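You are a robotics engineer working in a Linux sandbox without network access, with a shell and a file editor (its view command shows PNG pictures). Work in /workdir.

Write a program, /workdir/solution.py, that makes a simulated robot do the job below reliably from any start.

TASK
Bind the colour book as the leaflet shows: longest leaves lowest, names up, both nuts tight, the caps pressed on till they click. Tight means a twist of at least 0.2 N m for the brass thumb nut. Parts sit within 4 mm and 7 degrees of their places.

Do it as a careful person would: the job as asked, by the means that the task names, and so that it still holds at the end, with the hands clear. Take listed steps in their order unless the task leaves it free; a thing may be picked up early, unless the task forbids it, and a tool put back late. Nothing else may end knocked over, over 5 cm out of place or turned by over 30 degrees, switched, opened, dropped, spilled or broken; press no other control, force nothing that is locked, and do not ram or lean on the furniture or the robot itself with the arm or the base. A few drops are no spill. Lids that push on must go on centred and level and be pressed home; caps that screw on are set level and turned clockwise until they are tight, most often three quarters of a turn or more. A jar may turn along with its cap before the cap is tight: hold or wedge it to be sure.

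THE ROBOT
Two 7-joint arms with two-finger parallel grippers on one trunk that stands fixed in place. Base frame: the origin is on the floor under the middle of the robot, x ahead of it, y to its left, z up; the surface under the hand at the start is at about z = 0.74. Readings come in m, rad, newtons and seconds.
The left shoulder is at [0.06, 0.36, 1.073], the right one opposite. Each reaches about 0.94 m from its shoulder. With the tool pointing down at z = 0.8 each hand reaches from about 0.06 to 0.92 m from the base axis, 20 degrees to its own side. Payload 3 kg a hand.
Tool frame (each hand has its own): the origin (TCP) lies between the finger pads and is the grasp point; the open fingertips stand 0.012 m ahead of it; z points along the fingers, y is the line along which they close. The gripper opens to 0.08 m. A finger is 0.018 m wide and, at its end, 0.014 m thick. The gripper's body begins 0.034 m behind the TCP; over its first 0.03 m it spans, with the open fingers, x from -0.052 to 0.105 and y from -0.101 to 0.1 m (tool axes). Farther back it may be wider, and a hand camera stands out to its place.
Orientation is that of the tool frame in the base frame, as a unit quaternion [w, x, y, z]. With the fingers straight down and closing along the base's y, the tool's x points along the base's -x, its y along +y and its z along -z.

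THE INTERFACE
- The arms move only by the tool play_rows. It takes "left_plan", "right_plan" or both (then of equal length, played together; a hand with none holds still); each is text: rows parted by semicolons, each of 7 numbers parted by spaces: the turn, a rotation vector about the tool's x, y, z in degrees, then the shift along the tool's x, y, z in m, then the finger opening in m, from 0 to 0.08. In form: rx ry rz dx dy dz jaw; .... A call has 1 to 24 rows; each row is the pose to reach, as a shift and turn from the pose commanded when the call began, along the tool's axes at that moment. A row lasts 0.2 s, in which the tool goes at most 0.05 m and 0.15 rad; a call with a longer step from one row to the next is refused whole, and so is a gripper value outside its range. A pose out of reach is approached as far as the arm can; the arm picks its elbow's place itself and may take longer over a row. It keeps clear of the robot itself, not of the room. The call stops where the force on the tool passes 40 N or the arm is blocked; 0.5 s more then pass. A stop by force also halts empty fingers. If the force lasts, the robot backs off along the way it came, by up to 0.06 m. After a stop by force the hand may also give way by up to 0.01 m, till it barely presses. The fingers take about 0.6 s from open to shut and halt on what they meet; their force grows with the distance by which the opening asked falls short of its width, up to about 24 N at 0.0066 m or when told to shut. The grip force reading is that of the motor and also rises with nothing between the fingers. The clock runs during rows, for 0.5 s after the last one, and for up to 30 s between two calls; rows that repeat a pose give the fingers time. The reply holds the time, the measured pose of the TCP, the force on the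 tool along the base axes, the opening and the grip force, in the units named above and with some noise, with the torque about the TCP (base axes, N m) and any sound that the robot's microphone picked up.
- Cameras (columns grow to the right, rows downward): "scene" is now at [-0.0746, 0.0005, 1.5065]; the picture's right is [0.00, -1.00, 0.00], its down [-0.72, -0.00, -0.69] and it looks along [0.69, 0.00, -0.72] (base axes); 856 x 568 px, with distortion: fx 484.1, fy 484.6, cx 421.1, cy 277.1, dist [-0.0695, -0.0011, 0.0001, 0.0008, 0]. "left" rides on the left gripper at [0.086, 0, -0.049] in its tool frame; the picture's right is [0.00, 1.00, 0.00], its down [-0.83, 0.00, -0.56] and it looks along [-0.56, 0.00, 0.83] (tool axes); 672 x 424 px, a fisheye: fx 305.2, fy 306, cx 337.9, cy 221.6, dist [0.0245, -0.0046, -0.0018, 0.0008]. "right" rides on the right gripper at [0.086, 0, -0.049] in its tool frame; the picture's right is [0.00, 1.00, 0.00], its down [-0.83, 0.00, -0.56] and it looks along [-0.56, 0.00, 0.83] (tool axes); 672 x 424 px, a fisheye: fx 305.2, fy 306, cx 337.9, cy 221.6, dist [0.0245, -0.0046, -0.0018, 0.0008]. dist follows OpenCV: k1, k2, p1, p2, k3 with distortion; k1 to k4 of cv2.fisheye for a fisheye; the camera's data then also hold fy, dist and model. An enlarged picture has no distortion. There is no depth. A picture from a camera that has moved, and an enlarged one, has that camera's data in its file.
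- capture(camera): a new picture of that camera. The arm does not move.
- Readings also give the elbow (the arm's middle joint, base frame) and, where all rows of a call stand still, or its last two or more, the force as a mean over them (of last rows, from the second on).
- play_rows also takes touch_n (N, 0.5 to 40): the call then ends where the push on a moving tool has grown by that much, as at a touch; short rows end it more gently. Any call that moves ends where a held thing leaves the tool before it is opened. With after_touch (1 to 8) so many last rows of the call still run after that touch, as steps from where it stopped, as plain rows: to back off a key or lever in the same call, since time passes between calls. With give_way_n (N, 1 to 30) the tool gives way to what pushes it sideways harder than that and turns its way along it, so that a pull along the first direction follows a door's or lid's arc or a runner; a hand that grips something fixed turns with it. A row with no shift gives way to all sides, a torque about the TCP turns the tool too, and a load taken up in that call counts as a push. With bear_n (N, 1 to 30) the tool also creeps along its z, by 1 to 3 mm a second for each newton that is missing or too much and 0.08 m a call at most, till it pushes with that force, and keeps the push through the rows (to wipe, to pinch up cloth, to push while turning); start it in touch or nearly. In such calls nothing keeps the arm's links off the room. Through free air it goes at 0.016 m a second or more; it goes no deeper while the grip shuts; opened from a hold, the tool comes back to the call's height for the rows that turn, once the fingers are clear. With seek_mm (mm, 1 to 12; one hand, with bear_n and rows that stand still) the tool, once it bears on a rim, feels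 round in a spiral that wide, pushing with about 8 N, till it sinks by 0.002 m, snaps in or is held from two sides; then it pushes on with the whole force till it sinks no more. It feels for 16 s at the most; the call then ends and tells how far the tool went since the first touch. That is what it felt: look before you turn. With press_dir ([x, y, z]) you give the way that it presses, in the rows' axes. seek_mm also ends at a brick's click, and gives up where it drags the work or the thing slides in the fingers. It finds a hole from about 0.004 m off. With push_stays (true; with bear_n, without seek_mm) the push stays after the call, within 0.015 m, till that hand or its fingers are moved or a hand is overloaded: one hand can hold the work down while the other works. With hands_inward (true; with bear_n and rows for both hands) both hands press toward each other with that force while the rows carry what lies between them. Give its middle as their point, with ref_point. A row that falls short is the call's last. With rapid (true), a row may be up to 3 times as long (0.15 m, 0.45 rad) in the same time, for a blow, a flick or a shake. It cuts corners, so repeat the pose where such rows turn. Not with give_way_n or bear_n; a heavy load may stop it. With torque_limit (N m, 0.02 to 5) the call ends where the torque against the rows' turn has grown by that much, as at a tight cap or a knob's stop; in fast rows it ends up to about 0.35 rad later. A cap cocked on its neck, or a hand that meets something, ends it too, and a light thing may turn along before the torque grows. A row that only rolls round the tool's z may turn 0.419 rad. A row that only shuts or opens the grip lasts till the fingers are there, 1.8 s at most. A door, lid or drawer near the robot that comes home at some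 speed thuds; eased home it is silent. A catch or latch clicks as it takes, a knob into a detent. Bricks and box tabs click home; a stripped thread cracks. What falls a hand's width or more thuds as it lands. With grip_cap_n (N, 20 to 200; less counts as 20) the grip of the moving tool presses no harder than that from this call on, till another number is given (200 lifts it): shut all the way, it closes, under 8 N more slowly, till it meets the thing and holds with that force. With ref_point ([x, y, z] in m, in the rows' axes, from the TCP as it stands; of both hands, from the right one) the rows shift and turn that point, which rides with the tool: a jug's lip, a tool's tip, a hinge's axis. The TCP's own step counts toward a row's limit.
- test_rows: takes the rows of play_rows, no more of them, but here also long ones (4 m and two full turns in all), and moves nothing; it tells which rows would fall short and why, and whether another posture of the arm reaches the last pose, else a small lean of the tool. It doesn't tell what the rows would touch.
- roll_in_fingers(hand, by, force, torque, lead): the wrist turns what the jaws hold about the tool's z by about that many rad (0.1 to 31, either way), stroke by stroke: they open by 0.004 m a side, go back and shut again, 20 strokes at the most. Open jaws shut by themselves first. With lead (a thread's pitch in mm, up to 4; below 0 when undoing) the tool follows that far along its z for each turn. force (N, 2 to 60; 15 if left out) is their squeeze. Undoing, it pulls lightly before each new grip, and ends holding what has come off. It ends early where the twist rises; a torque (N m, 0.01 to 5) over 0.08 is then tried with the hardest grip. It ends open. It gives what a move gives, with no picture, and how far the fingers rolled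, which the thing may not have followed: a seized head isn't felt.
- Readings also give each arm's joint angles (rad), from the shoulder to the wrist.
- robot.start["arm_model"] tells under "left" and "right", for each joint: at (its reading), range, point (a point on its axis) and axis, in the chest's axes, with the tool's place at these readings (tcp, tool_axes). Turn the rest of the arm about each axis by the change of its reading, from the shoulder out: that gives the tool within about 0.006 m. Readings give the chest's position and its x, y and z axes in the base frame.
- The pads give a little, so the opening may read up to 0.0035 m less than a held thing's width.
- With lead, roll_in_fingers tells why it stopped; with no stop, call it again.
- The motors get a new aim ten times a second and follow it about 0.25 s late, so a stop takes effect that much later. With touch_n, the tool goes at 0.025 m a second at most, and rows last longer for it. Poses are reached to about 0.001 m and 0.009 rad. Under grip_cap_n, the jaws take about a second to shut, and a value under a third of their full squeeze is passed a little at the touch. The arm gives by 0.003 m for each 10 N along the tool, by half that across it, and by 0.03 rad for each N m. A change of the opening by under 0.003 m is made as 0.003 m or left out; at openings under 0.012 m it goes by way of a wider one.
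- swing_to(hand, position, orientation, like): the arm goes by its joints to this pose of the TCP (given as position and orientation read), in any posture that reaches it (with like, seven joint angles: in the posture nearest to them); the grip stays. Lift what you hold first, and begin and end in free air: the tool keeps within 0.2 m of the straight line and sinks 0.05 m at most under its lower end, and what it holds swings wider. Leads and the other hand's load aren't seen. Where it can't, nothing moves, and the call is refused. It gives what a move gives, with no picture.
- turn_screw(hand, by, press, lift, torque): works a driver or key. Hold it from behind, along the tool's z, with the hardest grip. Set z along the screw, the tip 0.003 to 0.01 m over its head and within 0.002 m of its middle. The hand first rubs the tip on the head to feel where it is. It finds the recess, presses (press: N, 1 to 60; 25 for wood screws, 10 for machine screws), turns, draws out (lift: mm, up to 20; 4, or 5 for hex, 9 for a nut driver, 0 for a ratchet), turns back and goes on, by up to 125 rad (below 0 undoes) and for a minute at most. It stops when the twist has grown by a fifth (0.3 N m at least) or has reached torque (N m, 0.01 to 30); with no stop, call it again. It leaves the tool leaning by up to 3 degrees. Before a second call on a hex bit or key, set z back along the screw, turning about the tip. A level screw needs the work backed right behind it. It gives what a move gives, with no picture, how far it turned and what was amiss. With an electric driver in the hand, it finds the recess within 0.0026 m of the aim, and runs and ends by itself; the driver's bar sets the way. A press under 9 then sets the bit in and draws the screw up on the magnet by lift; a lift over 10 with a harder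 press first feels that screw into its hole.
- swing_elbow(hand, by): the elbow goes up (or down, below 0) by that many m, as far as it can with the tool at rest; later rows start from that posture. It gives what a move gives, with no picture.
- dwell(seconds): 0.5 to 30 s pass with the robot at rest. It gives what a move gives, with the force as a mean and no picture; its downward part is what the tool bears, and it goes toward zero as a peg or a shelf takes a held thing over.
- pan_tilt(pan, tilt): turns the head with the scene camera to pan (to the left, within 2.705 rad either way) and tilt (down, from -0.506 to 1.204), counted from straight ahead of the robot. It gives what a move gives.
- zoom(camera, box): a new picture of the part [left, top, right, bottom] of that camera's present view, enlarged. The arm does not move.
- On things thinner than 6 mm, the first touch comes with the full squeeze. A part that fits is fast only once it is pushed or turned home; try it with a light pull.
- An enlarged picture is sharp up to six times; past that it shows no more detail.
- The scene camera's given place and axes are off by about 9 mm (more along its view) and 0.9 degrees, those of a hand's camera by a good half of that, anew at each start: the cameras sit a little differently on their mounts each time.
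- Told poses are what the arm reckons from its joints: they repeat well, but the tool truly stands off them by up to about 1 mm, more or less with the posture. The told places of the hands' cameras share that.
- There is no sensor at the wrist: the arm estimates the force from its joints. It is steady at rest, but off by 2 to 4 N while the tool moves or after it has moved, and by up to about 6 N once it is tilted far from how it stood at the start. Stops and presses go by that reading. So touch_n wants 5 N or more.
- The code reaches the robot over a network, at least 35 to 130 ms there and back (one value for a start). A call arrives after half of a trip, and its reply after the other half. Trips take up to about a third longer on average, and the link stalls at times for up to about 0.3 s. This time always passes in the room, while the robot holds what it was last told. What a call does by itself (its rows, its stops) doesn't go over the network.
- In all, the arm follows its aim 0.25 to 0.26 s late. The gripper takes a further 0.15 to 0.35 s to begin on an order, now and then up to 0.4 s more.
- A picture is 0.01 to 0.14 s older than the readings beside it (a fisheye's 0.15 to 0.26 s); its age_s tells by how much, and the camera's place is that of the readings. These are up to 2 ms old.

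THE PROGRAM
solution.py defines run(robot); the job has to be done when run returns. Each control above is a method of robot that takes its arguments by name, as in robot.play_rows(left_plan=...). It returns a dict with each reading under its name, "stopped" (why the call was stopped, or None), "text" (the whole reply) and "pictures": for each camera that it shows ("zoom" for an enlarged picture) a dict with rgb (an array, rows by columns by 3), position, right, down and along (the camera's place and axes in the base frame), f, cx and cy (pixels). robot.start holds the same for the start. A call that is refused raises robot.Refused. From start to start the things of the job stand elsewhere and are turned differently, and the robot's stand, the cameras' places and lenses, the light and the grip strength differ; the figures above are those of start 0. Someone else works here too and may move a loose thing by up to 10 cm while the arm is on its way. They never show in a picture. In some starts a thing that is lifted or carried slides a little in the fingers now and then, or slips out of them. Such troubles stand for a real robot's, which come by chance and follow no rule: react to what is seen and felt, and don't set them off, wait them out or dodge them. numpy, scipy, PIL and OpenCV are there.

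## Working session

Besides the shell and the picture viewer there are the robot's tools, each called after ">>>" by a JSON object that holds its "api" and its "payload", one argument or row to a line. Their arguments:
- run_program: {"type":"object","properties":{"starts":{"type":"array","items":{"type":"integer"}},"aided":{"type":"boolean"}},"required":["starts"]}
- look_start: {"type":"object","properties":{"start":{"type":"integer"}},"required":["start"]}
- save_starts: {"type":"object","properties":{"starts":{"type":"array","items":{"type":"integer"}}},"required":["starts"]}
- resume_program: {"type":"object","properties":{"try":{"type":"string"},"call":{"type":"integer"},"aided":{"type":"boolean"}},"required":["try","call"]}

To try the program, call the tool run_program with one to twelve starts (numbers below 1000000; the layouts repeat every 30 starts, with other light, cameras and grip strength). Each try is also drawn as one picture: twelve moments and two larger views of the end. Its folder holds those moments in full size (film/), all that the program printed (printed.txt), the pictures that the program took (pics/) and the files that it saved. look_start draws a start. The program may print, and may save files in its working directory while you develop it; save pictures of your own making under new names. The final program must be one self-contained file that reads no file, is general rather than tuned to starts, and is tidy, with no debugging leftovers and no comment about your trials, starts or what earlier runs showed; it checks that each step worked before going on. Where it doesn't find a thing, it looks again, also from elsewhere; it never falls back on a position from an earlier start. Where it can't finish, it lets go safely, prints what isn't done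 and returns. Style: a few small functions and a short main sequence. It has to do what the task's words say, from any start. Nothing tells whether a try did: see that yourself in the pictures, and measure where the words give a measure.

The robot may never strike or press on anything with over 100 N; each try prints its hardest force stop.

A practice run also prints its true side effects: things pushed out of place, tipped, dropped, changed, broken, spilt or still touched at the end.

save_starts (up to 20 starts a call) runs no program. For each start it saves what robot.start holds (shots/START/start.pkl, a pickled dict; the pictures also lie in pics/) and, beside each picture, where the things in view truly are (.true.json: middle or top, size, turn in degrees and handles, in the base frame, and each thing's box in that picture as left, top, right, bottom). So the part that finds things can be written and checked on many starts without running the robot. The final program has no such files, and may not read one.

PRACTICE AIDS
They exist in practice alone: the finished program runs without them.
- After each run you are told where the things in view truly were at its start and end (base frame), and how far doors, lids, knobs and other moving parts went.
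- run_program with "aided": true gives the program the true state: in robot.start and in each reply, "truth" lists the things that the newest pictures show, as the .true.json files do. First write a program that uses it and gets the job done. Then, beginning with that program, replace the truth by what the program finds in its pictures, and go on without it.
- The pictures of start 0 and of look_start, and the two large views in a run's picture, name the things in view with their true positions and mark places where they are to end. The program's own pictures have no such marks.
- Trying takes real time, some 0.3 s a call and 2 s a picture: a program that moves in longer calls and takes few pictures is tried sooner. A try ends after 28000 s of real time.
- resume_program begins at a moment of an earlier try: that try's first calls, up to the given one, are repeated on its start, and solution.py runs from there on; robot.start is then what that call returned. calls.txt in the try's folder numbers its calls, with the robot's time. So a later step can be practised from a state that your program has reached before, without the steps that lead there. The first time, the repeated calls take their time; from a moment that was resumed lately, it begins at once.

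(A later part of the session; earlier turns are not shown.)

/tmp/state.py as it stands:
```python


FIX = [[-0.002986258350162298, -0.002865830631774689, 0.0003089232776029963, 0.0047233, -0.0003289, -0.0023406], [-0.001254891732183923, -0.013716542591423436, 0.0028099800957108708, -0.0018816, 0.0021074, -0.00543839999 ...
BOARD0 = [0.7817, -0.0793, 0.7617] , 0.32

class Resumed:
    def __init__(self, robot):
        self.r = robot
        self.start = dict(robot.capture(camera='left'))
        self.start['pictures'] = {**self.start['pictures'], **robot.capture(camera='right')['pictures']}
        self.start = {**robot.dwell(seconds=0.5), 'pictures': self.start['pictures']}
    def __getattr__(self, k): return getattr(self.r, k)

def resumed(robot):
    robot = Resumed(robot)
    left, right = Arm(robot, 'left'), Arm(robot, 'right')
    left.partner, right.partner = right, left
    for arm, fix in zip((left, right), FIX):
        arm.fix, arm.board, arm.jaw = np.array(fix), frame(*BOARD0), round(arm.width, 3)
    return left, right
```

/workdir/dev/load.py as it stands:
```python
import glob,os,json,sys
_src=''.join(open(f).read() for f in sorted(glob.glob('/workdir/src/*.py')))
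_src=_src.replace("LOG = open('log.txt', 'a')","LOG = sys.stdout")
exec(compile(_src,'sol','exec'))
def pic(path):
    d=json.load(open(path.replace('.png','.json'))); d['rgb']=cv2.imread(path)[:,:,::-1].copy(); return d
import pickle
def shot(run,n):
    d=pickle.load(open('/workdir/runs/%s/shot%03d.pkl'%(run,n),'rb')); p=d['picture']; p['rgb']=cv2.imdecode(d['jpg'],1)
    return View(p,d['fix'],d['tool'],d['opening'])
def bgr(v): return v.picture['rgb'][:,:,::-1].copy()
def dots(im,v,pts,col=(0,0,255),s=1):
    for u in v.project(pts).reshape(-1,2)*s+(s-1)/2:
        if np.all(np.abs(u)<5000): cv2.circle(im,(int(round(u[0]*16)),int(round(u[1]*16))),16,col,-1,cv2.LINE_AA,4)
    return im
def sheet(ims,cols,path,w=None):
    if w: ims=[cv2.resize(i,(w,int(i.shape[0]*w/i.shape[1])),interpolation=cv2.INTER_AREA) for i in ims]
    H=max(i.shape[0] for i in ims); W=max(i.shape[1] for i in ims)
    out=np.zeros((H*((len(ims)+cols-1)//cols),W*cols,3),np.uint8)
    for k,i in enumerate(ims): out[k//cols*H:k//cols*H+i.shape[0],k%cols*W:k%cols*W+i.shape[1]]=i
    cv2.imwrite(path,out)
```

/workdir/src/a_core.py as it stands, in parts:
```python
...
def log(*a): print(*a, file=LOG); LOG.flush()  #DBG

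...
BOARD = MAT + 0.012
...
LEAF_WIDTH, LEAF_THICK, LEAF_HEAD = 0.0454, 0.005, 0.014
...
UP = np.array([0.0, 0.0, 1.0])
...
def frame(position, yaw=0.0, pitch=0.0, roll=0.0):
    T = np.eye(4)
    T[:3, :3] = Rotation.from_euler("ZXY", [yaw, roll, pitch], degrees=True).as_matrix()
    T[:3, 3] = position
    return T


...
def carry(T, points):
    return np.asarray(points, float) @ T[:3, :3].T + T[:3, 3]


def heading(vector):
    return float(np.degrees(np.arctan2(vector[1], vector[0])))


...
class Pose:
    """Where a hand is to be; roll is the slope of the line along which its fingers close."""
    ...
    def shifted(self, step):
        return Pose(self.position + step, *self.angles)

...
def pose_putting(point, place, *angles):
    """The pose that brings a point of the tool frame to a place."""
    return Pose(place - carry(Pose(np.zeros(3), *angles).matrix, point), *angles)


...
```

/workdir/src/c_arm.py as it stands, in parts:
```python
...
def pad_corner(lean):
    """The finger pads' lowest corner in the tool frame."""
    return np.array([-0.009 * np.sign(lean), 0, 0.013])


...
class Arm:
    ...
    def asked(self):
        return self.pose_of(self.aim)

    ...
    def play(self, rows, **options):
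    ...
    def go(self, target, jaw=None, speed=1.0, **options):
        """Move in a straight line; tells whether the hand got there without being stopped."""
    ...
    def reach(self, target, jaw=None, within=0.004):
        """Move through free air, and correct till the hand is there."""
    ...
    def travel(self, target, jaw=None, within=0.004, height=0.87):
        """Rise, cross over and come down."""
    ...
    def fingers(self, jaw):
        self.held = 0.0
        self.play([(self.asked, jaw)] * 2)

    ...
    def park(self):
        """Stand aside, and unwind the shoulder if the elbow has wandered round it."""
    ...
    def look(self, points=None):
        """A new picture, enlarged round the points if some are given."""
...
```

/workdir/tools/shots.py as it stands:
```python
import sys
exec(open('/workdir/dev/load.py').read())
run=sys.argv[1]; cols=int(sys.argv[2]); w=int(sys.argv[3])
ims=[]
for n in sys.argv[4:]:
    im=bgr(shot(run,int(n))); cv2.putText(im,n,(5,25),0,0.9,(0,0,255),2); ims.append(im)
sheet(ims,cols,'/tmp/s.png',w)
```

```bash
cd /workdir && cat runs/028_start4/log.txt | cut -c1-340
```

```text
    r 15 err [-0.5  0.7  0.2] -0.1 0.1 at [ 0.7817 -0.1273  0.8212] -50 0 0.0 f [-0.9  1.   0.6] w 0.0346 j [ 0.1  1.   0.4  1.2 -0.4  1.  -1.8] 706.9   
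    r 2 err [-0.2  0.5  0.2] -0.0 0.1 at [ 0.7818 -0.1273  0.8213] -50 0 0.0 f [-0.7  0.8  0.8] w 0.0246 j [ 0.1  1.   0.4  1.2 -0.4  1.  -1.8] 708.3   
shut [0.02, 0.01] [0.4, 0.5] [0.7818, -0.1273, 0.8213]
    r 17 err [ 1.3  0.5 -0.7] 0.0 -0.3 at [ 0.7834 -0.1273  0.8204] -131 0 0.1 f [-3.1 -2.  17.9] w 0.0246 j [ 0.2  1.   0.1  1.2 -0.1  1.  -0.5] 714.9 {'torque_limit': 0.45, 'bear_n': 18}  
      moment [ 0.01 -0.04  0.14] 27.2 
turned [0.16, 0.14] [17.6, 17.6] [0.7835, -0.1273, 0.8204]
  shot 1
    r 2 err [0. 0. 0.] 0.0 0.1 at [ 0.7834 -0.1273  0.8204] -131 0 0.1 f [-0.3 -0.2  0.9] w 0.0346 j [ 0.2  1.   0.1  1.2 -0.1  1.  -0.5] 719.0   
free [0.12, 0.14] [1.1, 1.1] [0.7835, -0.1273, 0.8205]
    r 14 err [ -1.7  -0.8 -10.6] -0.3 -0.2 at [ 0.7805 -0.1288  0.8104] -50 0 -0.4 f [-0.5 -1.6  1. ] w 0.0324 j [ 0.1  1.   0.4  1.2 -0.4  1.  -1.8] 725.1   
```

```bash
cd /workdir && cat > dev/m8.py <<'E'


def run(robot):
    left, right = resumed(robot)
    arm = right
    box = 0.02 * np.vstack([np.eye(3), -np.eye(3)])
    nut = np.array([0.7822, -0.128, 0.8125])
    def dw(name):
        d = [robot.dwell(seconds=0.5) for _ in range(2)]
        log(name, [r['right_moment'][2] for r in d], [r['right_force'][2] for r in d], d[-1]['right_position'])
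    for k in range(7):
        p = nut + [0, 0, .0075]
        arm.reach(Pose(p, -50, 0), jaw=0.034, within=0.0015)
        arm.fingers(0); dw('shut')
        q = arm.asked.position - 0.011 * UP
        rows = [(Pose(q, y, 0), 0) for y in (-50, -50, -54, -61, -68, -75, -82, -89, -96, -103, -110, -117, -124, -131, -131)]
        arm.play(rows, torque_limit=0.45 if k < 6 else 1); log('      moment', arm.moment, arm.reply['right_gripper_force'], arm.reply['text'].split('head pan')[1][30:])
        dw('turned'); arm.look(nut + 2 * box)
        if not arm.stopped:
            arm.play([(arm.asked.shifted(0.011 * UP), 0)] * 2)
        arm.fingers(0.034); dw('free')
    arm.reach(arm.asked.shifted(0.03 * UP)); arm.look(nut + 2 * box)
E
tools/res.sh 018_start4 dev/m8.py
```

```text
(no output)
```

>>> {"api": "resume_program", "payload": {
  "try": "024_start4",
  "call": 433
}}

```text
start 4: the program ran to its end; ended at 829 s after 87 calls; force stops 0; side effects: none; picture: runs/029_start4/film.png
truly, at the start (base frame, m): clay shade leaf middle [0.796, 0.272, 0.759], turned -90.0 degrees; sage shade leaf middle [0.653, 0.272, 0.759], turned -90.0 degrees; pine shade leaf middle [0.781, 0.198, 0.759], turned -90.0 degrees; mist shade leaf middle [0.638, 0.198, 0.759], turned -90.0 degrees; peach shade leaf middle [0.819, 0.124, 0.759], turned -90.0 degrees; brick shade leaf middle [0.675, 0.124, 0.759], turned -90.0 degrees; moss shade leaf middle [0.804, 0.05, 0.759], turned -90.0 degrees; amber shade leaf middle [0.661, 0.05, 0.759], turned -90.0 degrees; willow shade leaf middle [0.819, -0.21, 0.759], turned -90.0 degrees; ivy shade leaf middle [0.675, -0.21, 0.759], turned -90.0 degrees; rust shade leaf middle [0.781, -0.284, 0.759], turned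 -90.0 degrees; shell shade leaf middle [0.638, -0.284, 0.759], turned -90.0 degrees; fern shade leaf middle [0.796, -0.358, 0.759], turned -90.0 degrees; apricot shade leaf middle [0.653, -0.358, 0.759], turned -90.0 degrees; clamp bar middle [0.588, -0.08, 0.76], turned -90.0 degrees; brass thumb nut middle [0.78, -0.435, 0.756], turned 30.0 degrees
truly, at the end (base frame, m): clay shade leaf middle [0.738, -0.103, 0.773], turned -110.0 degrees; sage shade leaf middle [0.776, -0.04, 0.783], turned -110.0 degrees; pine shade leaf middle [0.747, -0.03, 0.763], turned -110.0 degrees; mist shade leaf middle [0.789, -0.045, 0.793], turned -110.0 degrees; peach shade leaf middle [0.759, -0.111, 0.788], turned -109.0 degrees; brick shade leaf middle [0.731, -0.101, 0.768], turned -110.0 degrees; moss shade leaf middle [0.768, -0.039, 0.778], turned -109.0 degrees; amber shade leaf middle [0.745, -0.105, 0.778], turned -109.0 degrees; willow shade leaf middle [0.783, -0.043, 0.788], turned -109.0 degrees; ivy shade leaf middle [0.755, -0.034, 0.768], turned -109.0 degrees; rust shade leaf middle [0.724, -0.099, 0.763], turned -109.0 degrees; shell shade leaf middle [0.766, -0.114, 0.793], turned -109.0 degrees; fern shade leaf middle [0.761, -0.036, 0.773], turned -109.0 degrees; apricot shade leaf middle [0.752, -0.109, 0.783], turned -109.0 degrees; clamp bar middle [0.796, -0.086, 0.799], turned -110.0 degrees; brass thumb nut middle [0.78, -0.131, 0.81], turned -108.0 degrees
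```

```bash
cd /workdir && cat runs/029_start4/log.txt | cut -c1-250 | grep -v '^  shot'
```

```text
    r 15 err [-0.2  0.3  0.4] -0.1 0.1 at [ 0.782  -0.1277  0.8204] -50 0 0.0 f [-0.1  0.5  0.9] w 0.0346 j [ 0.1  1.   0.4  1.2 -0.4  1.  -1.8] 706.9   
    r 2 err [-0.   0.3 -1. ] -0.0 0.1 at [ 0.7821 -0.1276  0.8191] -50 0 0.0 f [0.4 0.5 1. ] w 0.0246 j [ 0.1  1.   0.4  1.2 -0.4  1.  -1.8] 708.3   
shut [0.02, 0.01] [0.9, 0.9] [0.7821, -0.1276, 0.8191]
    r 15 err [0.9 0.2 9.5] 0.0 -0.3 at [ 0.783  -0.1277  0.8186] -131 0 0.2 f [-7.5 -3.4 17.2] w 0.0246 j [ 0.2  1.   0.1  1.2 -0.1  1.  -0.5] 714.5 {'torque_limit': 0.45}  
      moment [-0.16 -0.1   0.14] 26.8 
turned [0.13, 0.13] [17.1, 17.1] [0.7831, -0.1276, 0.8185]
    r 2 err [-0.6  0.2 -1.5] 0.0 -0.1 at [ 0.7815 -0.1277  0.8186] -131 0 0.0 f [-0.6 -0.4  0.8] w 0.0246 j [ 0.2  1.   0.1  1.2 -0.1  1.  -0.5] 718.6   
    r 2 err [-0.5  0.2 -0.5] 0.0 -0.1 at [ 0.7816 -0.1277  0.8196] -131 0 0.0 f [-0.4  0.4  1.5] w 0.0346 j [ 0.2  1.   0.1  1.2 -0.1  1.  -0.5] 720.7   
free [-0.05, -0.04] [1.5, 1.6] [0.7816, -0.1276, 0.8197]
    r 14 err [-0.3  0.5 -0.5] -0.1 -0.0 at [ 0.7819 -0.1275  0.8195] -50 0 0.1 f [0.2 0.1 0.7] w 0.0346 j [ 0.1  1.   0.4  1.2 -0.4  1.  -1.8] 726.3   
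    r 2 err [-0.2  0.3 -0.2] -0.0 -0.0 at [ 0.7819 -0.1276  0.8196] -50 0 0.1 f [-0.6 -0.5  1.1] w 0.0257 j [ 0.1  1.   0.4  1.2 -0.4  1.  -1.8] 727.5   
shut [0.05, 0.05] [1.0, 1.1] [0.7819, -0.1276, 0.8196]
    r 15 err [0.5 0.5 9. ] 0.0 0.0 at [ 0.7826 -0.1274  0.8178] -131 0 0.4 f [-7.1 -3.5 15.2] w 0.0246 j [ 0.2  1.   0.1  1.2 -0.1  1.  -0.5] 734.1 {'torque_limit': 0.45}  
      moment [-0.13 -0.17  0.11] 27.3 
turned [0.06, 0.07] [14.6, 12.5] [0.7827, -0.1273, 0.8178]
    r 2 err [-0.4 -0.1  0.1] -0.2 0.3 at [ 0.7817 -0.128   0.82  ] -131 0 0.4 f [0.3 0.4 0.5] w 0.0246 j [ 0.2  1.   0.1  1.2 -0.1  1.  -0.5] 738.1   
    r 2 err [-0.3 -0.  -0.1] -0.2 -0.1 at [ 0.7818 -0.1279  0.8197] -131 0 0.2 f [-0.5 -0.5 -0.3] w 0.0346 j [ 0.2  1.   0.1  1.2 -0.1  1.  -0.5] 740.1   
free [0.04, 0.05] [-0.4, -0.2] [0.7818, -0.1279, 0.8197]
    r 14 err [-0.5  0.1 -0.8] -0.1 -0.1 at [ 0.7817 -0.1279  0.8192] -50 0 -0.0 f [0.1 1.  0.4] w 0.0346 j [ 0.1  1.   0.4  1.2 -0.4  1.  -1.8] 745.6   
    r 2 err [-0.5  0.1 -0.6] -0.0 -0.1 at [ 0.7816 -0.1279  0.8192] -50 0 -0.0 f [-0.2  0.9  0.2] w 0.0257 j [ 0.1  1.   0.4  1.2 -0.4  1.  -1.8] 747.0   
shut [0.19, 0.2] [0.2, 1.8] [0.7816, -0.128, 0.8192]
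    r 15 err [-0.2 -2.1  9.3] 26.5 -0.1 at [ 0.7818 -0.1301  0.8181] -105 0 0.1 f [-1.1  0.5  2.2] w 0.0246 j [ 0.2  1.   0.2  1.2 -0.2  1.  -0.9] 753.2 {'torque_limit': 0.45} stopped in row 11 (right hand): the torque grew by the amount asked; the c
      moment [-0.02 -0.19  0.  ] 27.0  in row 11 (right hand): the torque grew by the amount asked; the commanded pose is now the measured one
turned [-0.02, -0.09] [0.9, 1.0] [0.7815, -0.1304, 0.8181]
    r 2 err [ 0.9 -0.6 -1. ] 0.0 0.1 at [ 0.7827 -0.1307  0.8171] -105 0 0.2 f [-0.5  0.   1.3] w 0.0346 j [ 0.2  1.   0.2  1.2 -0.2  1.  -0.9] 756.7   
free [0.05, 0.02] [1.1, 1.1] [0.7827, -0.1307, 0.8171]
    r 11 err [ 0.5 -0.2 -0.6] -0.2 0.1 at [ 0.7827 -0.1282  0.8194] -50 0 0.0 f [0.  0.3 0.9] w 0.0346 j [ 0.1  1.   0.4  1.2 -0.4  1.  -1.8] 761.7   
    r 2 err [ 0.3 -0.2 -0.3] -0.3 0.1 at [ 0.7827 -0.1283  0.8195] -50 0 0.0 f [-0.5 -0.1  0.8] w 0.0254 j [ 0.1  1.   0.4  1.2 -0.4  1.  -1.8] 763.1   
shut [-0.03, 0.02] [1.2, 0.9] [0.7827, -0.1283, 0.8195]
    r 15 err [1.7 1.1 9. ] 0.7 -0.3 at [ 0.784  -0.127   0.8178] -130 0 0.1 f [-3.7  0.1 15.5] w 0.0259 j [ 0.2  1.   0.1  1.2 -0.1  1.  -0.5] 768.9 {'torque_limit': 0.45}  
      moment [ 0.   -0.02  0.4 ] 26.9 
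turned [0.28, 0.25] [15.9, 14.5] [0.7841, -0.127, 0.8178]
    r 2 err [ 0.3 -0.1 -1.8] 0.1 -0.0 at [ 0.7827 -0.1282  0.818 ] -131 0 -0.1 f [ 1.   1.1 -0.3] w 0.0259 j [ 0.2  1.   0.1  1.2 -0.1  1.  -0.5] 772.2   
    r 2 err [ 0.6 -0.1 -0.9] 0.1 -0.0 at [ 0.7829 -0.1282  0.8189] -131 0 -0.1 f [0.3 1.4 0.1] w 0.0338 j [ 0.2  1.   0.1  1.2 -0.1  1.  -0.5] 773.6   
free [0.04, 0.03] [0.0, 0.0] [0.7829, -0.1282, 0.8189]
    r 14 err [ 0.6 -0.5 -0.1] 0.1 0.2 at [ 0.7828 -0.1285  0.8199] -50 0 -0.1 f [-0.7 -0.1  0.5] w 0.0338 j [ 0.1  1.   0.4  1.2 -0.4  1.  -1.8] 779.2   
    r 2 err [ 0.4 -0.3  0.1] 0.1 0.2 at [ 0.7828 -0.1285  0.8201] -50 0 -0.0 f [-0.3  0.9  0.5] w 0.0262 j [ 0.1  1.   0.4  1.2 -0.4  1.  -1.8] 780.6   
shut [-0.02, -0.02] [1.8, 2.2] [0.7827, -0.1285, 0.8201]
    r 15 err [ 0.2 -0.8  9. ] 49.9 0.1 at [ 0.7826 -0.129   0.818 ] -81 0 0.2 f [-4.3 -0.3  4.7] w 0.0251 j [ 0.1  1.   0.3  1.2 -0.3  1.  -1.3] 785.0 {'torque_limit': 0.45} stopped in row 9 (right hand): the torque grew by the amount asked; the comm
      moment [-0.1   0.07  0.18] 26.8  in row 9 (right hand): the torque grew by the amount asked; the commanded pose is now the measured one
turned [0.26, 0.12] [4.3, 2.6] [0.7826, -0.129, 0.8181]
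    r 2 err [-0.2  0.3 -1.2] -0.2 0.1 at [ 0.7824 -0.1287  0.8168] -81 0 0.1 f [0.1 0.5 1.3] w 0.034 j [ 0.1  1.   0.3  1.2 -0.3  1.  -1.3] 788.5   
free [0.09, 0.09] [1.3, 1.4] [0.7825, -0.1287, 0.817]
    r 8 err [ 0.6  0.  -0.8] -0.6 0.3 at [ 0.7828 -0.128   0.8192] -51 0 0.3 f [-0.4  0.4  0.1] w 0.034 j [ 0.1  1.   0.3  1.2 -0.4  1.  -1.8] 792.9   
    r 2 err [ 0.3 -0.1 -0.6] 0.1 0.2 at [ 0.7827 -0.1281  0.8192] -50 0 0.1 f [-0.6 -0.8  1.1] w 0.0262 j [ 0.1  1.   0.3  1.2 -0.4  1.  -1.8] 794.3   
shut [0.08, 0.01] [0.9, 2.5] [0.7827, -0.1282, 0.8192]
    r 15 err [1.7 1.4 9.2] 0.8 -0.3 at [ 0.7841 -0.1266  0.818 ] -130 0 0.2 f [-3.2 -0.9 16.4] w 0.0246 j [ 0.2  1.   0.1  1.2 -0.1  1.  -0.5] 800.0 {'torque_limit': 0.45}  
      moment [0.18 0.14 0.43] 27.1 
turned [0.32, 0.25] [16.7, 16.9] [0.7842, -0.1266, 0.818]
    r 2 err [-0.3 -0.1 -1.6] 0.2 0.1 at [ 0.7821 -0.1281  0.8182] -131 0 0.3 f [ 0.2 -0.4 -1.5] w 0.0246 j [ 0.2  1.   0.1  1.2 -0.1  1.  -0.5] 804.1   
    r 2 err [ 0.4  0.3 -0.6] -0.3 -0.2 at [ 0.7828 -0.1277  0.8192] -131 0 0.1 f [-1.   0.1 -0.3] w 0.0346 j [ 0.2  1.   0.1  1.2 -0.1  1.  -0.5] 806.3   
free [-0.09, -0.1] [-0.5, -0.4] [0.7829, -0.1277, 0.8194]
    r 14 err [ 0.2  0.2 -0.4] -0.3 0.3 at [ 0.7824 -0.1278  0.8196] -50 0 0.1 f [-0.6  0.   1.1] w 0.0346 j [ 0.1  1.   0.3  1.2 -0.4  1.  -1.8] 811.8   
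    r 2 err [ 0.1  0.1 -0.2] -0.2 0.2 at [ 0.7824 -0.1278  0.8197] -50 0 0.1 f [-0.4 -0.1  1.1] w 0.0259 j [ 0.1  1.   0.3  1.2 -0.4  1.  -1.8] 813.2   
shut [0.09, 0.1] [1.5, 2.3] [0.7823, -0.1279, 0.8197]
    r 15 err [3.5 2.6 8.9] 0.7 -0.5 at [ 0.7858 -0.1253  0.8178] -130 -1 0.5 f [ 6.7  4.1 11. ] w 0.0246 j [ 0.2  1.   0.1  1.2 -0.1  1.  -0.5] 819.0 {'torque_limit': 1}  
      moment [-0.11  0.01  0.37] 27.1 
turned [0.27, 0.24] [11.4, 12.4] [0.7856, -0.1255, 0.8178]
    r 2 err [ 0.   0.3 -0.9] 0.0 0.1 at [ 0.7823 -0.1276  0.819 ] -131 0 0.5 f [ 0.4  0.6 -0.6] w 0.0246 j [ 0.2  1.   0.1  1.2 -0.1  1.  -0.5] 823.0   
    r 2 err [ 0.   0.2 -0.9] 0.0 0.1 at [ 0.7823 -0.1277  0.819 ] -131 0 0.5 f [0. 0. 1.] w 0.0343 j [ 0.2  1.   0.1  1.2 -0.1  1.  -0.5] 825.2   
free [0.1, 0.09] [1.2, 1.2] [0.7823, -0.1276, 0.8191]
    r 4 err [ 0.6  0.1 -0.9] 0.0 0.1 at [ 0.7829 -0.1278  0.849 ] -131 0 0.5 f [ 0.   0.8 -0.8] w 0.0343 j [ 0.2  0.9  0.1  1.2 -0.1  1.  -0.5] 828.8   
```

```bash
cd /workdir && python3 tools/shots.py 029_start4 4 360 1 2 3 4 5 6 7 8
```

```text
(no output)
```

View /tmp/s.png

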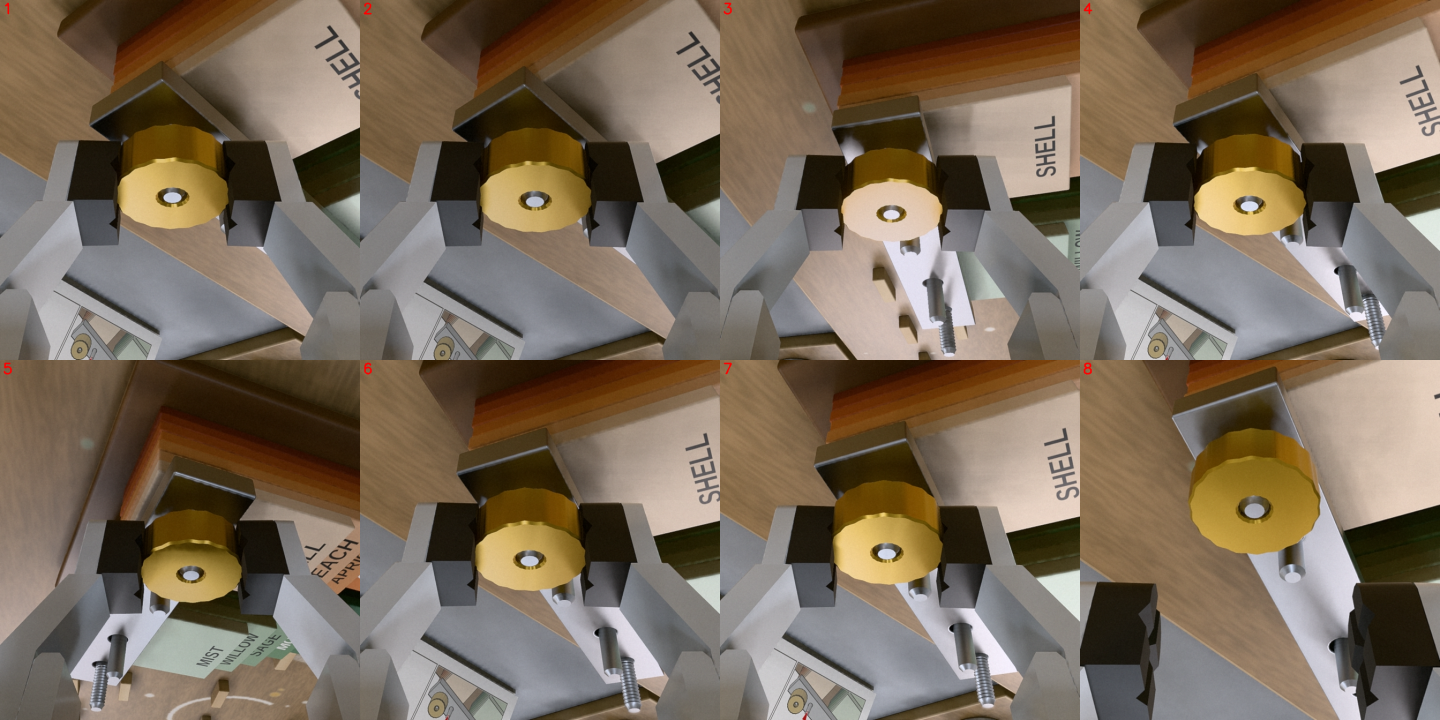

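```bash
cd /workdir
cat > dev/m7.py <<'E'


def run(robot):
    left, right = resumed(robot)
    arm = right
    box = 0.02 * np.vstack([np.eye(3), -np.eye(3)])
    nut = np.array([0.7822, -0.128, 0.8125])
    def dw(name):
        d = [robot.dwell(seconds=0.5) for _ in range(2)]
        log(name, [r['right_moment'][2] for r in d], d[-1]['left_force'], d[-1]['left_position'])
    left.board = frame([.783, -.08, BOARD], -1)
    spot = carry(left.board, [-0.136, 0.042, LEAF_THICK])
    pose = pose_putting(pad_corner(-22), spot, heading(spot - nut), -22)
    left.travel(pose.shifted(0.012 * UP), jaw=0.0)
    left.go(pose.shifted(-0.006 * UP), speed=0.15, touch_n=6)
    down = (left.aim[:3, :3].T @ -UP).round(4).tolist()
    left.play([(left.asked, 0.0)] * 6, bear_n=14, push_stays=True, press_dir=down); log(left.reply['text'][-300:])
    robot.capture(camera='scene')
    for k in range(8):
        p = nut + [0, 0, .0075 if k < 6 else .004]
        arm.reach(Pose(p, -42, 0), jaw=0.034, within=0.0015)
        arm.fingers(0); dw('shut')
        q = arm.asked.position
        rows = [(Pose(q, y, 0), 0) for y in (-47, -54, -61, -68, -75, -82, -89, -96, -103, -110, -117, -124, -131, -138, -138)]
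        arm.play(rows, torque_limit=0.45 if k < 5 else 1); log('      moment', arm.moment, arm.reply['right_gripper_force'], arm.reply['text'].split('head pan')[1][30:])
        dw('turned'); arm.look(nut + 2 * box)
        arm.fingers(0.034); dw('free')
    arm.reach(arm.asked.shifted(0.03 * UP)); arm.look(nut + 2 * box)
    left.go(left.asked.shifted(0.05 * UP)); left.aim = left.T; left.park()
E
tools/res.sh 018_start4 dev/m7.py
```

```text
(no output)
```

>>> {"api": "resume_program", "payload": {
  "try": "024_start4",
  "call": 433
}}

```text
start 4: the program ran to its end; ended at 847 s after 101 calls; force stops 0; side effects: none; picture: runs/030_start4/film.png
truly, at the start (base frame, m): clay shade leaf middle [0.796, 0.272, 0.759], turned -90.0 degrees; sage shade leaf middle [0.653, 0.272, 0.759], turned -90.0 degrees; pine shade leaf middle [0.781, 0.198, 0.759], turned -90.0 degrees; mist shade leaf middle [0.638, 0.198, 0.759], turned -90.0 degrees; peach shade leaf middle [0.819, 0.124, 0.759], turned -90.0 degrees; brick shade leaf middle [0.675, 0.124, 0.759], turned -90.0 degrees; moss shade leaf middle [0.804, 0.05, 0.759], turned -90.0 degrees; amber shade leaf middle [0.661, 0.05, 0.759], turned -90.0 degrees; willow shade leaf middle [0.819, -0.21, 0.759], turned -90.0 degrees; ivy shade leaf middle [0.675, -0.21, 0.759], turned -90.0 degrees; rust shade leaf middle [0.781, -0.284, 0.759], turned -90.0 degrees; shell shade leaf middle [0.638, -0.284, 0.759], turned -90.0 degrees; fern shade leaf middle [0.796, -0.358, 0.759], turned -90.0 degrees; apricot shade leaf middle [0.653, -0.358, 0.759], turned -90.0 degrees; clamp bar middle [0.588, -0.08, 0.76], turned -90.0 degrees; brass thumb nut middle [0.78, -0.435, 0.756],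 turned 30.0 degrees
truly, at the end (base frame, m): clay shade leaf middle [0.733, -0.117, 0.773], turned -92.0 degrees; sage shade leaf middle [0.751, -0.045, 0.783], turned -92.0 degrees; pine shade leaf middle [0.72, -0.045, 0.763], turned -92.0 degrees; mist shade leaf middle [0.765, -0.046, 0.793], turned -92.0 degrees; peach shade leaf middle [0.755, -0.118, 0.788], turned -92.0 degrees; brick shade leaf middle [0.726, -0.116, 0.768], turned -92.0 degrees; moss shade leaf middle [0.743, -0.047, 0.778], turned -91.0 degrees; amber shade leaf middle [0.74, -0.117, 0.778], turned -92.0 degrees; willow shade leaf middle [0.758, -0.046, 0.788], turned -91.0 degrees; ivy shade leaf middle [0.728, -0.046, 0.768], turned -91.0 degrees; rust shade leaf middle [0.719, -0.116, 0.763], turned -92.0 degrees; shell shade leaf middle [0.763, -0.119, 0.793], turned -91.0 degrees; fern shade leaf middle [0.735, -0.046, 0.773], turned -91.0 degrees; apricot shade leaf middle [0.748, -0.118, 0.783], turned -92.0 degrees; clamp bar middle [0.783, -0.083, 0.799], turned -92.0 degrees; brass thumb nut middle [0.782, -0.131, 0.81], turned -87.0 degrees
```

```bash
cd /workdir && cat runs/030_start4/log.txt | cut -c1-220 | grep -v '^  shot' | grep -v '^    r 2 '
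```

```text
    l 18 err [0.5 0.2 0. ] -0.2 0.1 at [ 0.6511 -0.0374  0.87  ] 145 -22 0.0 f [-2.   0.1  2.1] w 0.0 j [ 0.8  0.6 -0.2  1.8  0.4  0.3 -0.3] 707.5   
    l 5 err [-0.3 -0.1 -0.2] 0.3 -0.0 at [ 0.6503 -0.0377  0.7927] 146 -22 -0.1 f [0.1 0.3 1.9] w 0.0 j [ 0.8  0.8 -0.2  1.8  0.4  0.2 -0.3] 709.1   
    l 6 err [-0.2  0.  10.2] 0.2 -0.0 at [ 0.6504 -0.0376  0.7851] 146 -22 -0.2 f [-2.3  1.5  3.9] w 0.0 j [ 0.8  0.8 -0.2  1.8  0.4  0.2 -0.3] 710.5 {'touch_n': 6} stopped in row 3 (left hand): the force on the tool cha
    l 6 err [ 0.1 -0.3 -0.4] 0.3 -0.2 at [ 0.6505 -0.0379  0.7847] 146 -22 -0.4 f [-6.1  3.4 15.1] w 0.0 j [ 0.8  0.8 -0.2  1.8  0.4  0.2 -0.3] 712.3 {'bear_n': 14, 'push_stays': True, 'press_dir': [0.375, -0.003, 0.927]
: [0.243, 0.988, 0.099, 1.192, -0.098, 0.967, -0.34]
right_elbow: [0.3581, -0.278, 1.178]
left joints allow a turn about the tool's z of: [4.363, -2.793]
chest position: [-0.0002, 0.0, 1.073]
chest axes: [[1.0, 0.0, 0.0003], [0.0, 1.0, -0.0001], [-0.0003, 0.0001, 1.0]]
head pan, tilt: [-0.15, 0.768]
    r 16 err [-0.8  0.3  0.8] -0.2 0.2 at [ 0.7814 -0.1277  0.8208] -42 0 0.3 f [-0.6 -0.6  1. ] w 0.0346 j [ 0.1  1.   0.4  1.2 -0.4  1.  -1.9] 716.2   
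shut [0.03, 0.03] [-5.4, 2.5, 13.5] [0.6504, -0.0384, 0.7849]
    r 15 err [ 0.4 -0.8 -0.6] -0.2 -0.0 at [ 0.7824 -0.1287  0.8196] -138 0 0.3 f [ 1.3 -2.6  1.3] w 0.0246 j [ 0.2  1.   0.1  1.2 -0.1  1.  -0.4] 723.4 {'torque_limit': 0.45}  
      moment [ 0.1  -0.05  0.13] 27.4 
turned [0.15, 0.15] [-5.4, 2.3, 13.7] [0.6504, -0.0386, 0.7849]
free [0.17, 0.17] [-4.7, 1.9, 13.1] [0.6504, -0.0387, 0.7849]
    r 16 err [-0.5 -0.3  0.3] 0.2 -0.0 at [ 0.7817 -0.1283  0.8203] -42 0 -0.3 f [-0.7  0.5 -0.2] w 0.0346 j [ 0.1  1.   0.4  1.2 -0.4  1.  -1.9] 733.0   
shut [0.07, 0.07] [-4.4, 1.8, 13.0] [0.6506, -0.0387, 0.7849]
    r 15 err [ 0.5 -1.3 -0.8] 0.2 0.0 at [ 0.7826 -0.1294  0.8193] -138 0 -0.3 f [-1.2 -3.1  0.1] w 0.0246 j [ 0.2  1.   0.1  1.2 -0.1  1.  -0.4] 740.6 {'torque_limit': 0.45}  
      moment [0.19 0.   0.25] 27.1 
turned [0.3, 0.07] [-4.1, 1.8, 13.0] [0.6507, -0.0387, 0.7849]
free [0.04, 0.06] [-3.9, 1.6, 13.0] [0.6508, -0.0387, 0.7849]
    r 16 err [-0.5  0.   0. ] -0.1 -0.1 at [ 0.7817 -0.128   0.82  ] -42 0 0.1 f [-0.5  0.1  1.2] w 0.0346 j [ 0.1  1.   0.4  1.2 -0.4  1.  -1.9] 750.1   
shut [0.06, -0.01] [-2.7, 1.3, 13.6] [0.6511, -0.0385, 0.7848]
    r 15 err [-0.1  0.1  0.2] 77.0 -0.0 at [ 0.7819 -0.1279  0.8202] -61 0 0.0 f [-0.7  0.8  0.3] w 0.0246 j [ 0.1  1.   0.3  1.2 -0.3  1.  -1.6] 755.1 {'torque_limit': 0.45} stopped in row 4 (right hand): the torque gre
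      moment [-0.03 -0.32  0.  ] 26.6  in row 4 (right hand): the torque grew by the amount asked; the commanded pose is now the measured one
turned [-0.04, 0.14] [-3.2, 1.4, 13.9] [0.6511, -0.0385, 0.7848]
free [0.11, 0.1] [-3.0, 1.5, 13.8] [0.6511, -0.0384, 0.7848]
    r 6 err [0.2 0.5 0.3] 0.8 0.1 at [ 0.7824 -0.1275  0.8203] -41 0 0.0 f [-0.3  0.7  0.5] w 0.0346 j [ 0.1  1.   0.4  1.2 -0.4  1.  -1.9] 763.6   
shut [-0.08, -0.15] [-2.4, 1.5, 13.8] [0.6512, -0.0384, 0.7848]
    r 15 err [-0.3  1.  -0.2] 75.9 0.1 at [ 0.782  -0.1268  0.8199] -62 0 0.1 f [0.2 0.4 0.1] w 0.0246 j [ 0.1  1.   0.3  1.2 -0.3  1.  -1.6] 768.7 {'torque_limit': 0.45} stopped in row 5 (right hand): the torque grew by
      moment [-0.03 -0.04  0.27] 27.7  in row 5 (right hand): the torque grew by the amount asked; the commanded pose is now the measured one
turned [0.25, 0.25] [-2.7, 1.5, 13.8] [0.6512, -0.0385, 0.7848]
free [0.05, 0.04] [-2.6, 1.2, 13.7] [0.6512, -0.0385, 0.7848]
    r 6 err [ 0.1  0.7 -0.1] -0.1 0.0 at [ 0.7823 -0.1273  0.8199] -42 0 -0.1 f [-0.4  0.   0. ] w 0.0346 j [ 0.1  1.   0.4  1.2 -0.4  1.  -1.9] 776.4   
shut [-0.01, -0.07] [-2.2, 1.1, 13.4] [0.6513, -0.0384, 0.7848]
    r 15 err [-0.5  0.4  0.1] 75.2 -0.1 at [ 0.7817 -0.1274  0.8201] -63 0 -0.1 f [-3.3 -0.1  0.5] w 0.0246 j [ 0.1  1.   0.3  1.2 -0.3  1.  -1.6] 781.5 {'torque_limit': 0.45} stopped in row 5 (right hand): the torque gr
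      moment [ 0.03 -0.23  0.16] 27.0  in row 5 (right hand): the torque grew by the amount asked; the commanded pose is now the measured one
turned [0.17, 0.17] [-2.7, 1.2, 14.0] [0.6513, -0.0385, 0.7848]
free [-0.04, -0.05] [-2.4, 1.4, 13.8] [0.6513, -0.0385, 0.7848]
    r 6 err [0.3 0.6 0.4] -0.3 0.1 at [ 0.7825 -0.1274  0.8204] -42 0 0.1 f [-0.2 -0.7  0.1] w 0.0346 j [ 0.1  1.   0.4  1.2 -0.4  1.  -1.9] 790.0   
shut [0.15, 0.16] [-2.6, 1.6, 13.6] [0.6514, -0.0384, 0.7848]
    r 15 err [ 1.3 -1.2  0.2] -0.2 -0.2 at [ 0.7836 -0.129   0.8203] -138 0 0.2 f [ 3.7 -2.2  1.7] w 0.0259 j [ 0.2  1.   0.1  1.2 -0.1  1.  -0.4] 797.1 {'torque_limit': 1}  
      moment [ 0.06 -0.15  0.18] 26.9 
turned [0.19, 0.16] [-2.9, 1.4, 13.8] [0.6513, -0.0385, 0.7847]
free [0.11, 0.09] [-2.9, 1.4, 13.6] [0.6513, -0.0385, 0.7847]
    r 16 err [ 0.5  0.6 -0.3] -0.2 -0.1 at [ 0.7827 -0.1274  0.8162] -42 0 -0.0 f [-0.2 -0.3  0.2] w 0.034 j [ 0.1  1.   0.4  1.2 -0.4  1.  -1.9] 806.6   
shut [-0.01, 0.01] [-1.9, 1.3, 12.9] [0.6514, -0.0384, 0.7847]
    r 15 err [ 1.5 -1.   0.2] -0.1 -0.3 at [ 0.7838 -0.1288  0.8166] -138 0 -0.0 f [ 3.2 -1.8  1. ] w 0.0262 j [ 0.2  1.   0.1  1.2 -0.1  1.  -0.4] 814.3 {'torque_limit': 1}  
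      moment [ 0.06 -0.02  0.13] 26.5 
turned [0.11, 0.12] [-2.7, 1.7, 13.6] [0.6513, -0.0385, 0.7847]
free [-0.01, 0.0] [-2.5, 1.7, 13.4] [0.6513, -0.0385, 0.7847]
    r 16 err [0.8 0.2 0. ] -0.2 0.2 at [ 0.783  -0.1278  0.8165] -42 0 0.1 f [-0.6  1.4  0.4] w 0.0343 j [ 0.1  1.   0.4  1.2 -0.4  1.  -1.9] 823.8   
shut [-0.08, -0.02] [-2.6, 2.0, 13.0] [0.6514, -0.0384, 0.7847]
    r 15 err [ 0.8 -1.7  0.1] 0.2 -0.1 at [ 0.7832 -0.1296  0.8166] -138 0 0.0 f [ 1.7 -2.3 -0.5] w 0.0262 j [ 0.2  1.   0.1  1.2 -0.1  1.  -0.4] 832.2 {'torque_limit': 1}  
      moment [ 0.02 -0.05  0.13] 27.2 
turned [0.12, 0.13] [-2.9, 1.8, 13.2] [0.6513, -0.0385, 0.7847]
free [0.04, 0.05] [-2.7, 1.7, 13.1] [0.6513, -0.0385, 0.7847]
    r 4 err [-0.2 -0.2  0.2] 0.2 -0.1 at [ 0.7822 -0.1281  0.8467] -138 0 0.0 f [-0.7 -0.2  1.1] w 0.0343 j [ 0.2  0.9  0.1  1.2 -0.1  1.  -0.4] 839.4   
    l 5 err [ 0.2  0.3 -7.6] 0.1 -0.0 at [ 0.6506 -0.0373  0.8275] 146 -22 -0.1 f [-1.2  0.6  2.2] w 0.0 j [ 0.8  0.7 -0.2  1.8  0.4  0.2 -0.3] 841.1   
    l 6 err [ -0.1  -0.7 -21.6] 0.0 0.0 at [ 0.6505 -0.038   0.9084] 146 -22 -0.1 f [-1.1 -0.7  1.5] w 0.0 j [ 0.9  0.6 -0.3  1.9  0.3  0.4 -0.2] 842.3   
    l 18 err [  2.    0.2 -22.2] -0.2 -0.3 at [0.622  0.4602 0.9578] 40 10 0.2 f [ 0.7 -1.   2. ] w 0.0 j [ 0.1  0.2 -0.2  2.2 -0.1  0.6 -2.5] 846.5   
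```

```bash
cd /workdir
python3 - <<'P'
import re,numpy as np
for run in ('018_start4','015_start2','018_start0'):
    J=[]
    for l in open(f'/workdir/runs/{run}/log.txt',errors='replace'):
        m=re.search(r'^    (\w) \d+ err \[(.*?)\].* at \[(.*?)\] (\S+) (\S+) .* j \[(.*?)\]',l)
        if m: J.append((m[1],np.array(m[2].split(),float),np.array(m[3].split(),float),float(m[4]),float(m[5]),np.array(m[6].split(),float)))
    print(run,len(J))
    seen=set()
    for s,e,p,y,le,j in J:
        if (abs(j[4])>1.2 or j[5]<0.15):
            k=(s,round(p[0],1),round(p[1],1),round(j[4]))
            if k in seen: continue
            seen.add(k); print(' ',s,p.round(2),y,le,j,e)
P
```

```text
018_start4 231
  r [ 0.72 -0.26  0.86] 0.0 25.0 [ 0.1  0.5  0.   2.  -0.4  0.1 -2.6] [ 0.2 -0.   0.2]
  r [ 0.66 -0.23  0.92] 0.0 28.0 [ 0.1  0.3  0.   2.3 -0.7  0.1 -2.3] [-0.5 -0.3  0.1]
  r [ 0.66 -0.37  0.92] 0.0 28.0 [-0.4  0.3  0.3  2.3 -0.5  0.  -2.8] [-0.2  0.3 -0.3]
  l [0.68 0.12 0.78] 0.0 25.0 [ 0.3  0.7 -0.   1.9 -0.9  0.1 -2. ] [-0.1 -0.7  0.3]
  r [ 0.8  -0.36  0.77] 0.0 25.0 [-0.2  0.9  0.1  1.7 -0.5  0.1 -2.8] [ 0.  -0.2 -0.2]
  l [0.66 0.05 0.78] 0.0 25.0 [ 0.6  0.7 -0.2  1.9 -0.6  0.1 -2.1] [ 0.3  0.3 -0.1]
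  l [0.65 0.27 0.84] 0.0 25.0 [ 0.2  0.5 -0.1  2.3 -0.6 -0.  -2.4] [-1.3 -0.5  0.1]
  r [ 0.65 -0.36  0.8 ] 0.0 25.0 [ 0.   0.6 -0.1  2.3 -0.3 -0.2 -2.9] [-0.2 -0.1 -0.2]
  r [ 0.78 -0.21  0.84] 0.0 40.0 [ 0.5  0.8 -0.3  1.9 -0.2 -0.2 -2.6] [0.2 0.5 0.3]
  r [ 0.69 -0.04  0.84] 0.0 40.0 [ 1.1  0.8 -0.6  2.   0.1 -0.1 -2.4] [ 0.2 -0.4  0.1]
  l [0.63 0.2  0.84] 0.0 25.0 [ 0.5  0.5 -0.3  2.3 -0.5 -0.  -2.4] [-0.6  0.2 -0.1]
  r [ 0.64 -0.28  0.84] 0.0 25.0 [ 2.4 -0.6 -2.3  2.2 -1.6  0.4 -1.8] [0.8 0.3 0.2]
  r [ 0.73 -0.12  0.84] 1.0 25.0 [ 2.7 -1.  -2.2  1.7 -1.5  0.8 -1.9] [-0.6  0.3  0.3]
  r [ 0.76 -0.12  0.83] 0.0 24.0 [ 2.7 -1.1 -2.2  1.6 -1.5  0.8 -2. ] [-0.4 -0.2 -0. ]
  r [ 0.76 -0.12  0.92] 0.0 25.0 [ 2.6 -1.  -2.   1.6 -1.4  0.9 -2.1] [0.  0.  0.6]
  r [ 0.57 -0.08  0.92] 0.0 28.0 [ 2.4 -0.7 -1.8  2.3 -1.6  0.8 -1.6] [0.6 0.6 0.3]
  r [ 0.55 -0.44  0.98] -40.0 10.0 [ 1.4 -1.2 -1.4  2.4 -1.3  1.4 -1.7] [-0.8  0.4  0.5]
015_start2 207
  l [0.73 0.27 0.77] 0.0 25.0 [-0.1  0.8  0.2  1.8 -1.   0.1 -2.2] [ 0.1  0.4 -0.3]
  l [0.71 0.2  0.79] 0.0 25.0 [ 0.2  0.7  0.   1.9 -0.8  0.1 -2.2] [ 0.3 -0.8  0.4]
  l [0.7  0.42 0.84] 0.0 25.0 [-0.5  0.6  0.3  2.1 -0.7  0.1 -2.7] [ 0.6  0.2 -0.3]
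  r [ 0.7  -0.21  0.84] 0.0 25.0 [ 0.3  0.6 -0.1  2.1 -0.4  0.1 -2.5] [ 0.7 -0.   0.2]
  r [ 0.83 -0.06  0.8 ] 0.0 40.0 [ 0.6  1.1 -0.3  1.3 -0.4  0.1 -2.2] [0.4 0.1 0.1]
  r [ 0.68 -0.13  0.84] 0.0 25.0 [ 0.7  0.6 -0.3  2.  -0.1  0.1 -2.6] [-0.1  0.3 -0.6]
018_start0 177
  l [0.65 0.31 0.92] 0.0 28.0 [-0.3  0.3  0.3  2.3 -0.8  0.1 -2.4] [-0.4  0.1 -0. ]
  r [ 0.66 -0.27  0.93] 0.0 28.0 [ 0.   0.3  0.1  2.3 -0.6  0.1 -2.5] [-0.   0.4  0.6]
  l [0.68 0.22 0.79] 0.0 25.0 [ 0.1  0.7  0.   2.  -1.1  0.1 -2. ] [ 0.  -0.   0.1]
  r [ 0.69 -0.11  0.8 ] 0.0 25.0 [ 0.4  0.7 -0.1  1.9 -0.7  0.1 -2.1] [ 0.  -0.3  0.3]
  l [0.65 0.37 0.84] 1.0 25.0 [-0.2  0.5  0.1  2.3 -0.8 -0.  -2.5] [ 0.5 -0.  -0.1]
  l [0.65 0.37 0.78] 0.0 25.0 [-0.   0.6 -0.1  2.2 -0.8 -0.2 -2.4] [-0.1 -0.5  0.3]
  r [ 0.65 -0.26  0.84] 0.0 25.0 [ 0.3  0.5 -0.2  2.3 -0.5 -0.  -2.5] [ 0.6 -0.2 -1.1]
  r [ 0.78 -0.11  0.84] 0.0 40.0 [ 0.7  0.9 -0.4  1.7 -0.4 -0.  -2.3] [ 0.2 -0.  -0.4]
  r [0.69 0.06 0.84] 0.0 40.0 [ 1.1  0.9 -0.6  1.7 -0.3  0.1 -2. ] [-0.   0.4 -0.2]
```

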